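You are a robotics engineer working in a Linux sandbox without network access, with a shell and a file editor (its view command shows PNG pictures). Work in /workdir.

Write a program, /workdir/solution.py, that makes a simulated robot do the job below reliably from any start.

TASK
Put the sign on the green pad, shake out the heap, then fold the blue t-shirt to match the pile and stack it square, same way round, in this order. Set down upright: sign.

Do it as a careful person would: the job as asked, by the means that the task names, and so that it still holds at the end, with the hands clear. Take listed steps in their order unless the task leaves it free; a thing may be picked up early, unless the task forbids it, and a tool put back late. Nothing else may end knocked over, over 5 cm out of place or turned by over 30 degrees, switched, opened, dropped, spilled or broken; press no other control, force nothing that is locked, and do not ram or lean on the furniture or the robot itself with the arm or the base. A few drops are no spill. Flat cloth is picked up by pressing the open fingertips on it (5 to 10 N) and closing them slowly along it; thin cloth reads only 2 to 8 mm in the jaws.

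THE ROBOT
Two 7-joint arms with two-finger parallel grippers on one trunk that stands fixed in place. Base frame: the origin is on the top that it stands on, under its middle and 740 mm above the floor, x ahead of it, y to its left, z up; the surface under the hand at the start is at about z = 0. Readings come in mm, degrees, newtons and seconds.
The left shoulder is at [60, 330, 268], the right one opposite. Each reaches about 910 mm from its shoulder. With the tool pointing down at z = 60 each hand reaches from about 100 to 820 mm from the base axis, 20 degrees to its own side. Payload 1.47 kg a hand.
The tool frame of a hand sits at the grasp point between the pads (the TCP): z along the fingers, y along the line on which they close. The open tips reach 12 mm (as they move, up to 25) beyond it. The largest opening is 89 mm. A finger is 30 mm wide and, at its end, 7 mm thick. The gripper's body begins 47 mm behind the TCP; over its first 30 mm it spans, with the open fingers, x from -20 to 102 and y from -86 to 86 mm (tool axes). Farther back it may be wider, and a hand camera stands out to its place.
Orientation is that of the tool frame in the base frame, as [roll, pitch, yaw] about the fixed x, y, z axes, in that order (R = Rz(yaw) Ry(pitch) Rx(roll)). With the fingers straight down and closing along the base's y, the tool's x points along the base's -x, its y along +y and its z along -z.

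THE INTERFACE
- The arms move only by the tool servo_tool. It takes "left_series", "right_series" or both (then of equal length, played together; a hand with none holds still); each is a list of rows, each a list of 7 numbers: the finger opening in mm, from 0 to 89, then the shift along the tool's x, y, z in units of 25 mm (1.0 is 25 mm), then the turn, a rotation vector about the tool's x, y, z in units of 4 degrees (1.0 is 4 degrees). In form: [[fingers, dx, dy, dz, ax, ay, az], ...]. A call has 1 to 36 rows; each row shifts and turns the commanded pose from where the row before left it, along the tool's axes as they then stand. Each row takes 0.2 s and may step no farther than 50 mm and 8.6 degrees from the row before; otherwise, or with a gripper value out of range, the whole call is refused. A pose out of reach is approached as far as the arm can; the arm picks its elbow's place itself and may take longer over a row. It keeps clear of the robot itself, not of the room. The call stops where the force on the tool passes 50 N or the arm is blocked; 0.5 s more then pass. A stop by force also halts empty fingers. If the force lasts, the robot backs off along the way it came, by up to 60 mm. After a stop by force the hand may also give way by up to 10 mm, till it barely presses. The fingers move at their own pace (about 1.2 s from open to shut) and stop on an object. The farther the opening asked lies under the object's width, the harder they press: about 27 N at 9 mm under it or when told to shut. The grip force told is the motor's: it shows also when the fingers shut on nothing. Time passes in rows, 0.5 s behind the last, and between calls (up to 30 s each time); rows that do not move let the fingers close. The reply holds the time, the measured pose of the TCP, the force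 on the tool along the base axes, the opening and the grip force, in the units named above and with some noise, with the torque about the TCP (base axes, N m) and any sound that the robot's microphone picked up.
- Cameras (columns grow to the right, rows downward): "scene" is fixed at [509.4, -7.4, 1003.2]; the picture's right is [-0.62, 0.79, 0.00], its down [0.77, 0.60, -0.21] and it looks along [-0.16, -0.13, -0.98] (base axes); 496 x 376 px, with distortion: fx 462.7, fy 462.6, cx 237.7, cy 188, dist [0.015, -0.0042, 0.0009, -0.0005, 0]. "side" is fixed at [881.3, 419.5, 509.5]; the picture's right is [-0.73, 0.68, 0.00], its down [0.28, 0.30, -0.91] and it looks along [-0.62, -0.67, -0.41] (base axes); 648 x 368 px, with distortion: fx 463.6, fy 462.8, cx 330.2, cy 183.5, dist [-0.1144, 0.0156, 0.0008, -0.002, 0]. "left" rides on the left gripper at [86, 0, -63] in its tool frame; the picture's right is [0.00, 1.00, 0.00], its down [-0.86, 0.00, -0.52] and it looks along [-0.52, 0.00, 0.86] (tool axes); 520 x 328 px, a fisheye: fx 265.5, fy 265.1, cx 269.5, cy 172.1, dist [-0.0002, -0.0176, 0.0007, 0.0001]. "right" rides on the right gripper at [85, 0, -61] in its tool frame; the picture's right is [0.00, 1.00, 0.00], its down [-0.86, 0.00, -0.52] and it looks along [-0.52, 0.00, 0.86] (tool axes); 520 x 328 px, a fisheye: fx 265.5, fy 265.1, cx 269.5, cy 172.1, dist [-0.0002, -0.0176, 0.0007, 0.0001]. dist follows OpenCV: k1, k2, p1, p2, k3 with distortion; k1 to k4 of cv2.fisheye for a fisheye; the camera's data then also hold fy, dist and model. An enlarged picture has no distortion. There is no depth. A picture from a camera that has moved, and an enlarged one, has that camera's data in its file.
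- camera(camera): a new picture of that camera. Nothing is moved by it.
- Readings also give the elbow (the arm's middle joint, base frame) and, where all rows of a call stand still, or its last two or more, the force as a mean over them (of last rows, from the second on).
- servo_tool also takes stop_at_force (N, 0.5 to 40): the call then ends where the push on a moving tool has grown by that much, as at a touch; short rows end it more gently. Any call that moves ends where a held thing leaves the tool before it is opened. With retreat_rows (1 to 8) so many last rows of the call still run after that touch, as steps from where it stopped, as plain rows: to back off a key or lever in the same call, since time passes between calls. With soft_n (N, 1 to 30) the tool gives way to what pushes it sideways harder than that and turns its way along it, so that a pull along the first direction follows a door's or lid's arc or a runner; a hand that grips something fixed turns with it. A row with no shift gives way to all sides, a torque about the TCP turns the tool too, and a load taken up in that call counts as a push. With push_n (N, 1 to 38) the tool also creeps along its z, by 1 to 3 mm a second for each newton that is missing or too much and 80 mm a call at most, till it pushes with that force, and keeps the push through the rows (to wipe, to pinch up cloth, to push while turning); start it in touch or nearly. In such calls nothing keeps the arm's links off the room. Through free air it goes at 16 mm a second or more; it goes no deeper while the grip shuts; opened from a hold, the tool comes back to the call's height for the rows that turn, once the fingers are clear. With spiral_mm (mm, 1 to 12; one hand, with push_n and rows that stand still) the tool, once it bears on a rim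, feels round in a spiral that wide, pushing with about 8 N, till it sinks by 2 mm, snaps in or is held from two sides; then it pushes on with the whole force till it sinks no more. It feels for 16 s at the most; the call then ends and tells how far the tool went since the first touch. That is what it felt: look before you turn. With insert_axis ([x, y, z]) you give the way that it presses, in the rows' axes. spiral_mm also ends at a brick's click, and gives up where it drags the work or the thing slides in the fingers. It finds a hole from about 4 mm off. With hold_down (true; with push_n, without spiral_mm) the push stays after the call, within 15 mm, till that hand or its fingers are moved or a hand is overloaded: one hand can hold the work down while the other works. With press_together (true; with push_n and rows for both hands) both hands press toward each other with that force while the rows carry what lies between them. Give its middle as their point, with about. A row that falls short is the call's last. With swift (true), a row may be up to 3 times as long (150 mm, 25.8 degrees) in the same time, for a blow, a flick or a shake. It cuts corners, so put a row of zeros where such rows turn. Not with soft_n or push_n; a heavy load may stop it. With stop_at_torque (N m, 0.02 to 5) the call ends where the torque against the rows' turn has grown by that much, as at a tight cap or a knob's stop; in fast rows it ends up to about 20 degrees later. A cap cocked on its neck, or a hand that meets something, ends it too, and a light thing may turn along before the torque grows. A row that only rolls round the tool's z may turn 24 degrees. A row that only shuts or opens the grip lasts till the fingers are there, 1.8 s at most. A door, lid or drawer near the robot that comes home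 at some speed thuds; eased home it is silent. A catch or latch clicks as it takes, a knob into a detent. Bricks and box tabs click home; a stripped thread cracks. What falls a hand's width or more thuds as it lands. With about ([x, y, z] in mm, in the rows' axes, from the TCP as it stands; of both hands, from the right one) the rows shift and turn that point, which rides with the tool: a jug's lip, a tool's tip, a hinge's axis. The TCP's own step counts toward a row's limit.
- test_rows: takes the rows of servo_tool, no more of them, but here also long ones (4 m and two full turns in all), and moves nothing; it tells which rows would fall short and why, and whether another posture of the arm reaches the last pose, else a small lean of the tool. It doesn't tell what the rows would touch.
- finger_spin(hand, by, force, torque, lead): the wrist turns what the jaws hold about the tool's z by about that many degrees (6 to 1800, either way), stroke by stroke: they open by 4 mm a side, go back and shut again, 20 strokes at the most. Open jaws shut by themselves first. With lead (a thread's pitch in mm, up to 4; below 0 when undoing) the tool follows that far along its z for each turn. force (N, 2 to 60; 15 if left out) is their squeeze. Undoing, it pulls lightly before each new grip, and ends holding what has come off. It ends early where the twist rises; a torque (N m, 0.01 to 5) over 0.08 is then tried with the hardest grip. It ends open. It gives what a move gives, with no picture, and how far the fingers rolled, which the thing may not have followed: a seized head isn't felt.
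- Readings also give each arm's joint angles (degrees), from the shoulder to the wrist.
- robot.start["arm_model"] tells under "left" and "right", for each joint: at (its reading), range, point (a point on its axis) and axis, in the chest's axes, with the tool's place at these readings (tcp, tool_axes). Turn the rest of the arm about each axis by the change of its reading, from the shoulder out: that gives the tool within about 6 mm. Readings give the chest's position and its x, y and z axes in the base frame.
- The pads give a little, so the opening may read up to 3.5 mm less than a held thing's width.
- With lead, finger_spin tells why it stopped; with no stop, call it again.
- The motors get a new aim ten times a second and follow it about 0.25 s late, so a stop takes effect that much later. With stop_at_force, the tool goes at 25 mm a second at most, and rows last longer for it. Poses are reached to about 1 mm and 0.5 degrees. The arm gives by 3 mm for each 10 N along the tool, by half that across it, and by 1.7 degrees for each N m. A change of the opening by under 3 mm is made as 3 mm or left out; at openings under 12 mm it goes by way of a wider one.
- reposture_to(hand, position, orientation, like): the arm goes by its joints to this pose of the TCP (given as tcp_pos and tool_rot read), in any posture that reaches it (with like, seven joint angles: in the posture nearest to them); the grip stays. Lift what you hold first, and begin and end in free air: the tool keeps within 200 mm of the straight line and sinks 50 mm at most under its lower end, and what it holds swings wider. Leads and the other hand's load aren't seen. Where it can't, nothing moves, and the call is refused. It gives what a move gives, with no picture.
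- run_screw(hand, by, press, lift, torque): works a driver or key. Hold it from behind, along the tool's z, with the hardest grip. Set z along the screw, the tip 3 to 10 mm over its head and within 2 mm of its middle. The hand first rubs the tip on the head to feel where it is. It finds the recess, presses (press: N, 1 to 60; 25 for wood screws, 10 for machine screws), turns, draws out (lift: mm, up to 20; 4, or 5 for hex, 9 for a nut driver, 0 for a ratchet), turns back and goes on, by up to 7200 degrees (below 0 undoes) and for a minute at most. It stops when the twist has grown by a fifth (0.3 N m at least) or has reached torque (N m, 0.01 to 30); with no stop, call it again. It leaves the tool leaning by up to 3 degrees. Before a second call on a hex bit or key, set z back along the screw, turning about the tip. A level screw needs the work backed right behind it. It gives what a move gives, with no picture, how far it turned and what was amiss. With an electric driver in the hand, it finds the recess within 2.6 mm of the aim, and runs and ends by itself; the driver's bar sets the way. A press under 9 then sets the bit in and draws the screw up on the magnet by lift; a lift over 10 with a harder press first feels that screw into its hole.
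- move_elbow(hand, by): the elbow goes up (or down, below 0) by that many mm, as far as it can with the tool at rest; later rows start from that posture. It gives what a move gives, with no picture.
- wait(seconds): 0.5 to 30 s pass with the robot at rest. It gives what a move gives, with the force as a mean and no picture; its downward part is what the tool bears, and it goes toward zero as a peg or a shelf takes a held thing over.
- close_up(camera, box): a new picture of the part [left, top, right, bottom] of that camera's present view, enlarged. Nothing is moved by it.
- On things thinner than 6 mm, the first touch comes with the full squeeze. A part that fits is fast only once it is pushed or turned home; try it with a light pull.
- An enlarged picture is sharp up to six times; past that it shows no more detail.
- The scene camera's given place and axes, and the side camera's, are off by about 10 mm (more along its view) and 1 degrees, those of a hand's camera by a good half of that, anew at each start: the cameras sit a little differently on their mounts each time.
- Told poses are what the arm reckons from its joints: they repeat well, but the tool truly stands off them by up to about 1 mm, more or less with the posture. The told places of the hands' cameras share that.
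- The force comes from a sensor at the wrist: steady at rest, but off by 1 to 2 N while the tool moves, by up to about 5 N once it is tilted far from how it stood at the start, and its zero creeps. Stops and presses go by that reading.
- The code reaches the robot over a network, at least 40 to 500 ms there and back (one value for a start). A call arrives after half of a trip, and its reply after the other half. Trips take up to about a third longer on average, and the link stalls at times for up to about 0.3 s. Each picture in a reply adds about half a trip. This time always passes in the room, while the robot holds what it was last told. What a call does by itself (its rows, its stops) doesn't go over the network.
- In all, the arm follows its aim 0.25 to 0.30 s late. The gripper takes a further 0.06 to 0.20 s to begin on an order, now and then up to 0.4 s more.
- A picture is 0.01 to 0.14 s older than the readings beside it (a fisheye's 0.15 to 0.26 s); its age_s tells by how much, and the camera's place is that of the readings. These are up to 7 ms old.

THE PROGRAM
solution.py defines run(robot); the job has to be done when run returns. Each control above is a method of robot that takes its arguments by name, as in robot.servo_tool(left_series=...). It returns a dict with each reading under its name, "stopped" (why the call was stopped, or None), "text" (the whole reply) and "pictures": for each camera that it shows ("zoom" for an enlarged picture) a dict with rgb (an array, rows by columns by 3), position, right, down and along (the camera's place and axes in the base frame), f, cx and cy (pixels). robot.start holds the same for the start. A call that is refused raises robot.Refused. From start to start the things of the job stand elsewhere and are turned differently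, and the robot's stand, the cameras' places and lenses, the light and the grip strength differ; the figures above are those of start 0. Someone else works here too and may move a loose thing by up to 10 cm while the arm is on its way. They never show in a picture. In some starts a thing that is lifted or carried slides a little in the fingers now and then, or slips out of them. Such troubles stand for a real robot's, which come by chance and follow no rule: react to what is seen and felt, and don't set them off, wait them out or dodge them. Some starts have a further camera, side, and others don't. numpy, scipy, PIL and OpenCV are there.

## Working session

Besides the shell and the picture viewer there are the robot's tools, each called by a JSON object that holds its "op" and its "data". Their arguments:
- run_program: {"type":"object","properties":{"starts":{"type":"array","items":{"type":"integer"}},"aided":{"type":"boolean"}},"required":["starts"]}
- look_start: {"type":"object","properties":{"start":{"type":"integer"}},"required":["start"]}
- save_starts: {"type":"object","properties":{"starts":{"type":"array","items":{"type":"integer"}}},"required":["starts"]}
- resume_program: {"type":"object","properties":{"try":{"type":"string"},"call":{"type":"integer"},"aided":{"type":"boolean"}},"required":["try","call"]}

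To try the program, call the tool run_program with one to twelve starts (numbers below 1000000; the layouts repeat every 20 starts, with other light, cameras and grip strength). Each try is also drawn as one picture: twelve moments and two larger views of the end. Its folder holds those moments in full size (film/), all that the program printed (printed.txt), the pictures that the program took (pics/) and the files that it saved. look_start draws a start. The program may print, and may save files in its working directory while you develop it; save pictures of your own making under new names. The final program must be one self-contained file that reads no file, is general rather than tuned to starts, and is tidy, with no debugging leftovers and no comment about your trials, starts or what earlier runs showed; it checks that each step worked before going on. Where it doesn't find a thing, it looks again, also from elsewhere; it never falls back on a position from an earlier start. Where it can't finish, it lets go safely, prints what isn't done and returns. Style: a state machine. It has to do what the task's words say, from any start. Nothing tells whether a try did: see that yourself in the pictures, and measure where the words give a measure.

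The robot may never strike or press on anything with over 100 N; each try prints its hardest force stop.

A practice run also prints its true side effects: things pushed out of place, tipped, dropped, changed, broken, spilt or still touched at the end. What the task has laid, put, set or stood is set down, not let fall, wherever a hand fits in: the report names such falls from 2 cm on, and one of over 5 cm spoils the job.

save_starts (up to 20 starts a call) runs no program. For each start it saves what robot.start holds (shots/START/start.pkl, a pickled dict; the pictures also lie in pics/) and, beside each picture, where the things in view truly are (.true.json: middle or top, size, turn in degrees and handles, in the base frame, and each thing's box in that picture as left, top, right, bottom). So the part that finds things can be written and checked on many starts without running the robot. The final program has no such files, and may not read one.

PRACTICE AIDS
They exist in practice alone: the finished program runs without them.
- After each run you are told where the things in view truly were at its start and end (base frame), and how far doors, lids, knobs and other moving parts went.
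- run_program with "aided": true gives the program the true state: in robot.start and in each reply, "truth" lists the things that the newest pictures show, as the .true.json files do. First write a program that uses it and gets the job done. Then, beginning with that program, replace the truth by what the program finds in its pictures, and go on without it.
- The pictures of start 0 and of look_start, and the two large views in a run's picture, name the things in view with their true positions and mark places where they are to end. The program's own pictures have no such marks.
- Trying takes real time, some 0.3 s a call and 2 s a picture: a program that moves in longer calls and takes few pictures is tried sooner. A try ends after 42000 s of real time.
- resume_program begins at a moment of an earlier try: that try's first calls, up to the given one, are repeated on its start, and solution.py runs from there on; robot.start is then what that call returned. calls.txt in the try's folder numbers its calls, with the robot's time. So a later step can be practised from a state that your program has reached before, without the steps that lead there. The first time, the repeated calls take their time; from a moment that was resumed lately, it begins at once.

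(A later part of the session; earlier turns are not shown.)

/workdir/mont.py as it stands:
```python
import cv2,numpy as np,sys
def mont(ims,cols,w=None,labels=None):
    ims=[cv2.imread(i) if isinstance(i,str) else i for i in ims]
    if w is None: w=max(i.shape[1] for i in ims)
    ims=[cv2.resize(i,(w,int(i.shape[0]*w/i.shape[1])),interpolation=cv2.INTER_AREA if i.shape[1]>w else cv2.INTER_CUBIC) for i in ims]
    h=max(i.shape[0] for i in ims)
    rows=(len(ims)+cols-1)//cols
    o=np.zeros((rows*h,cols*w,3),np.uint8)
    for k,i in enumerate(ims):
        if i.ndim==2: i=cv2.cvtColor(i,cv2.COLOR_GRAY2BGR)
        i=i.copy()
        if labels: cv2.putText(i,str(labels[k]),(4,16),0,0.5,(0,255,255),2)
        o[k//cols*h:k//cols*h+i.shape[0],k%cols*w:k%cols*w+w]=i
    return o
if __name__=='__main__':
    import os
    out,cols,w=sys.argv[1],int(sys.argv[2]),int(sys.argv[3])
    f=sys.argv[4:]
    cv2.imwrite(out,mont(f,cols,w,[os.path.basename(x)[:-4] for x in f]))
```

View /workdir/v/a.jpg

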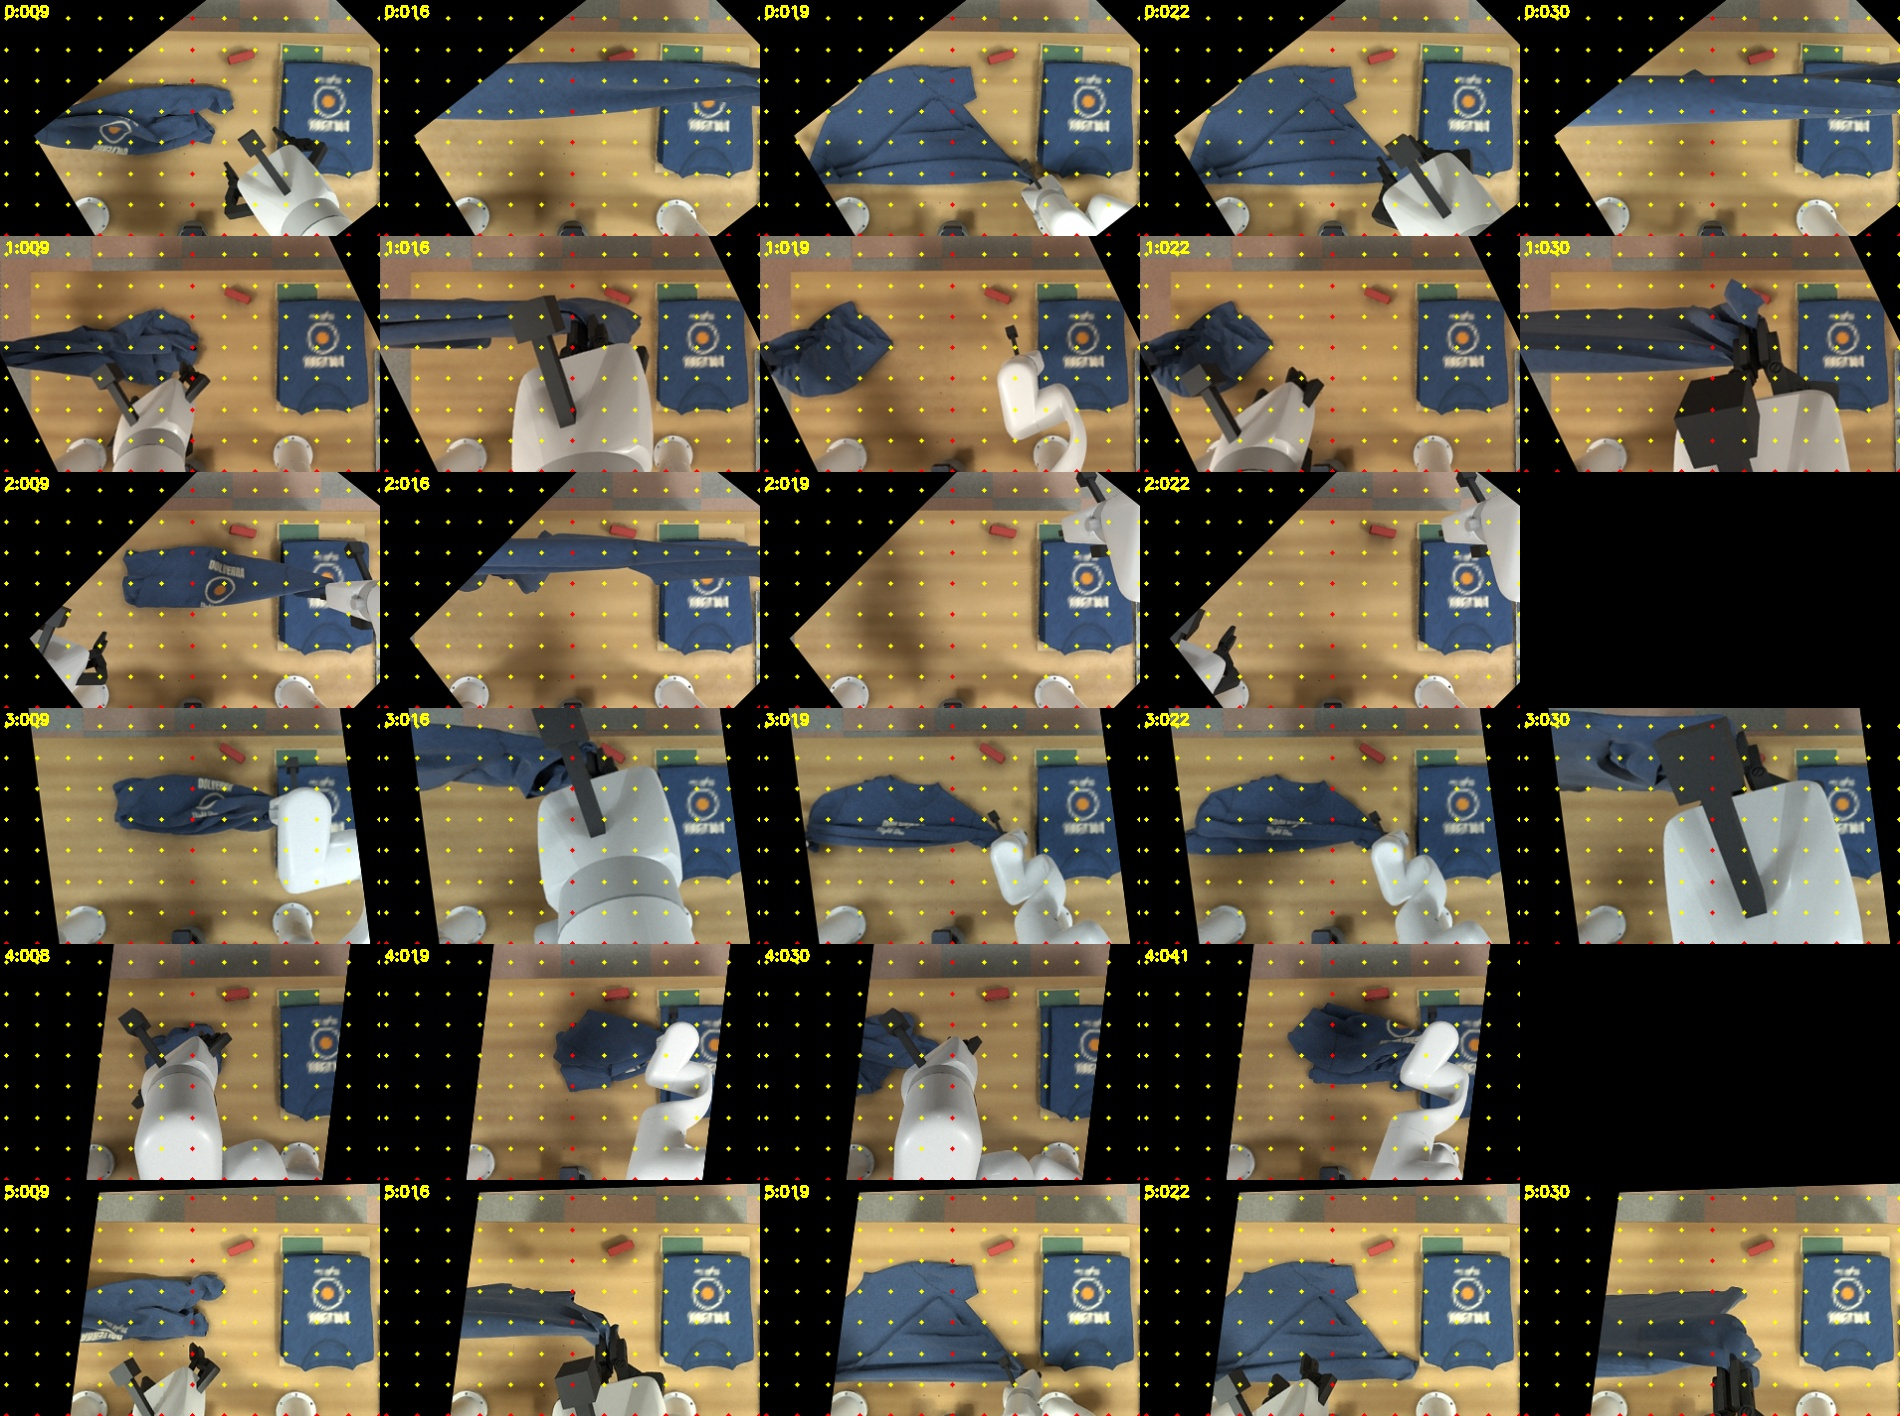

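```bash
cd /workdir; python3 -c "
from tools import *
import glob
ims=[];lab=[]
for f in ['runs/006_start3/raw/023_left.pkl','runs/006_start0/raw/023_right.pkl','runs/008_start0/raw/020_left.pkl','runs/008_start0/raw/021_right.pkl']:
    if not os.path.exists(f): print('no',f); continue
    ims.append(np.ascontiguousarray(pickle.load(open(f,'rb'))['rgb'][...,::-1])); lab.append(f[5:])
cv2.imwrite('v/a.jpg',mont(ims,2,780,lab))
S=pickle.load(open('shots/0/start.pkl','rb'))
print([j['range'] for j in S['arm_model']['left']['joints']] if isinstance(S['arm_model']['left'],dict) and 'joints' in S['arm_model']['left'] else S['arm_model']['left'])
for s in (0,1,3):
    L=pickle.load(open(f'runs/008_start{s}/rec.pkl','rb'))
    print(s)
    for i in (35,39,40,43,45,46,50,52):
        r=L[i][2]; print('  ',i,np.round(r['left_joint angles']).astype(int),np.round(r['right_joint angles']).astype(int),np.round(r['left_elbow']).astype(int),np.round(r['right_elbow']).astype(int))
"; ls runs/006_start3/raw
```

```text
{'at': [36.8, -14.16, 0.49, 120.33, 0.06, 73.77, -142.67], 'range': [[-175.0, 175.0], [-116.0, 118.0], [-175.0, 175.0], [-3.0, 181.0], [-175.0, 175.0], [-95.0, 178.0], [-175.0, 175.0]], 'point': [[60.0, 330.0, 0.0], [60.0, 330.0, 0.0], [2.6, 372.9, 284.1], [43.1, 342.1, 297.0], [322.1, 129.8, 276.0], [322.1, 129.8, 276.0], [382.7, 83.9, 179.1]], 'axis': [[0.0, 0.0, -1.0], [0.599, 0.8008, 0.0], [0.1959, -0.1465, -0.9696], [0.6056, 0.7958, 0.0021], [-0.7647, 0.5811, 0.2786], [0.6053, 0.796, 0.0011], [-0.0014, -0.0003, 1.0]], 'slides': [False, False, False, False, False, False, False], 'tcp': [382.9, 83.9, 29.3], 'tool_axes': [[-1.0, -0.0013, -0.0014], [-0.0013, 1.0, 0.0003], [0.0014, 0.0003, -1.0]]}
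0
   35 [  24   16   11   97   -3   67 -120] [ 19  -4  33 122   3  62  26] [177 269 535] [  70 -296  564]
   39 [  20   16   10   54   -3  106 -127] [ 33  18  38  53 -12 110  40] [178 278 536] [ 153 -232  533]
   40 [ 50  20  15  55  -6  85 -27] [ 20 -39 -16 104 -11 113 -87] [145 207 526] [ -72 -392  527]
   43 [67 21 18 59 -8 74 18] [  22  -55  -26  105  -26  124 -124] [104 184 524] [-128 -432  475]
   45 [59 38 10 58 -7 67  3] [  36  -42  -51  128  -31   83 -116] [166 134 465] [ -52 -463  509]
   46 [49 60  7 56 -9 36 -8] [ 105  -36 -118  111  -38   57 -110] [238 114 370] [ 154 -502  492]
   50 [ 39 -83 -71 181 -71  82 -50] [ 72 -60 -56 181 -57  60  73] [-133  550  323] [  26 -572  439]
   52 [ 20 -45 -20  96 -17 126  26] [ 92 -47 -18  97 -16 127  70] [-97 407 509] [  83 -508  505]
1
   35 [  24   19   10   94   -3   68 -146] [  9  -8  45 123   6  62  50] [187 264 529] [  53 -294  563]
   39 [ -14   27   69   54  -29  108 -140] [ 25  17  49  58 -14 109  68] [216 320 521] [ 150 -245  539]
   40 [-15   2  75  89  -3  55 -54] [ 12 -39 -14 105 -10 113 -68] [ 97 287 560] [ -78 -373  528]
   43 [  1 -11  73 104  21  30 -25] [  16  -52  -28  105  -25  121 -106] [ 20 280 559] [-127 -407  487]
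   45 [-76 -37 124  81  40  54 -47] [ 28 -35 -48 127 -26  79 -99] [ 55 125 483] [ -45 -429  528]
   46 [-106  -66  135   56   52   47  -58] [  26   32  -54  110   32   55 -134] [174  68 351] [ 241 -289  501]
   50 [ 38 -78 -69 181 -69  77 -51] [ 72 -59 -56 181 -57  59  72] [-131  544  348] [  26 -569  443]
   52 [ 18 -44 -19  96 -16 125  24] [ 92 -46 -18  97 -16 127  69] [-97 397 512] [  82 -508  506]
3
   35 [26 16  8 97 -3 67 35] [ 37  -4  16 121   1  62  52] [174 266 535] [  76 -300  564]
   39 [ 22  15   6  55  -2 106  27] [ 44  15  20  55  -5 108  61] [175 277 538] [ 138 -231  538]
   40 [ 52  18  11  58  -4  83 127] [ 39 -43 -23 103 -17 116 -51] [138 212 530] [ -55 -451  515]
   43 [ 68  15  14  70  -5  65 172] [ 40 -62 -27 103 -32 132 -85] [ 95 209 538] [-105 -501  448]
   45 [ 60  40   9  56  -6  70 157] [ 56 -61 -56 125 -46  97 -77] [168 129 459] [ -39 -554  438]
   46 [ 50  60   6  55  -7  37 146] [ 96 -60 -97 107 -63  76 -72] [237 112 367] [ 139 -581  407]
   50 [ 38 -78 -69 181 -69  77 -51] [ 70 -60 -55 181 -56  59  71] [-133  542  346] [  21 -570  440]
   52 [ 17 -45 -19  96 -16 125  24] [ 91 -46 -18  96 -16 127  68] [-98 398 511] [  81 -506  507]
000_left.pkl
000_right.pkl
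000_scene.pkl
000_side.pkl
001_scene.pkl
006_side.pkl
007_left.pkl
009_scene.pkl
010_left.pkl
011_side.pkl
015_side.pkl
016_scene.pkl
018_side.pkl
019_scene.pkl
022_scene.pkl
023_left.pkl
029_side.pkl
030_scene.pkl
034_left.pkl
035_right.pkl
036_side.pkl
042_side.pkl
043_scene.pkl
045_side.pkl
047_side.pkl
048_scene.pkl
051_left.pkl
052_right.pkl
053_side.pkl
055_scene.pkl
```

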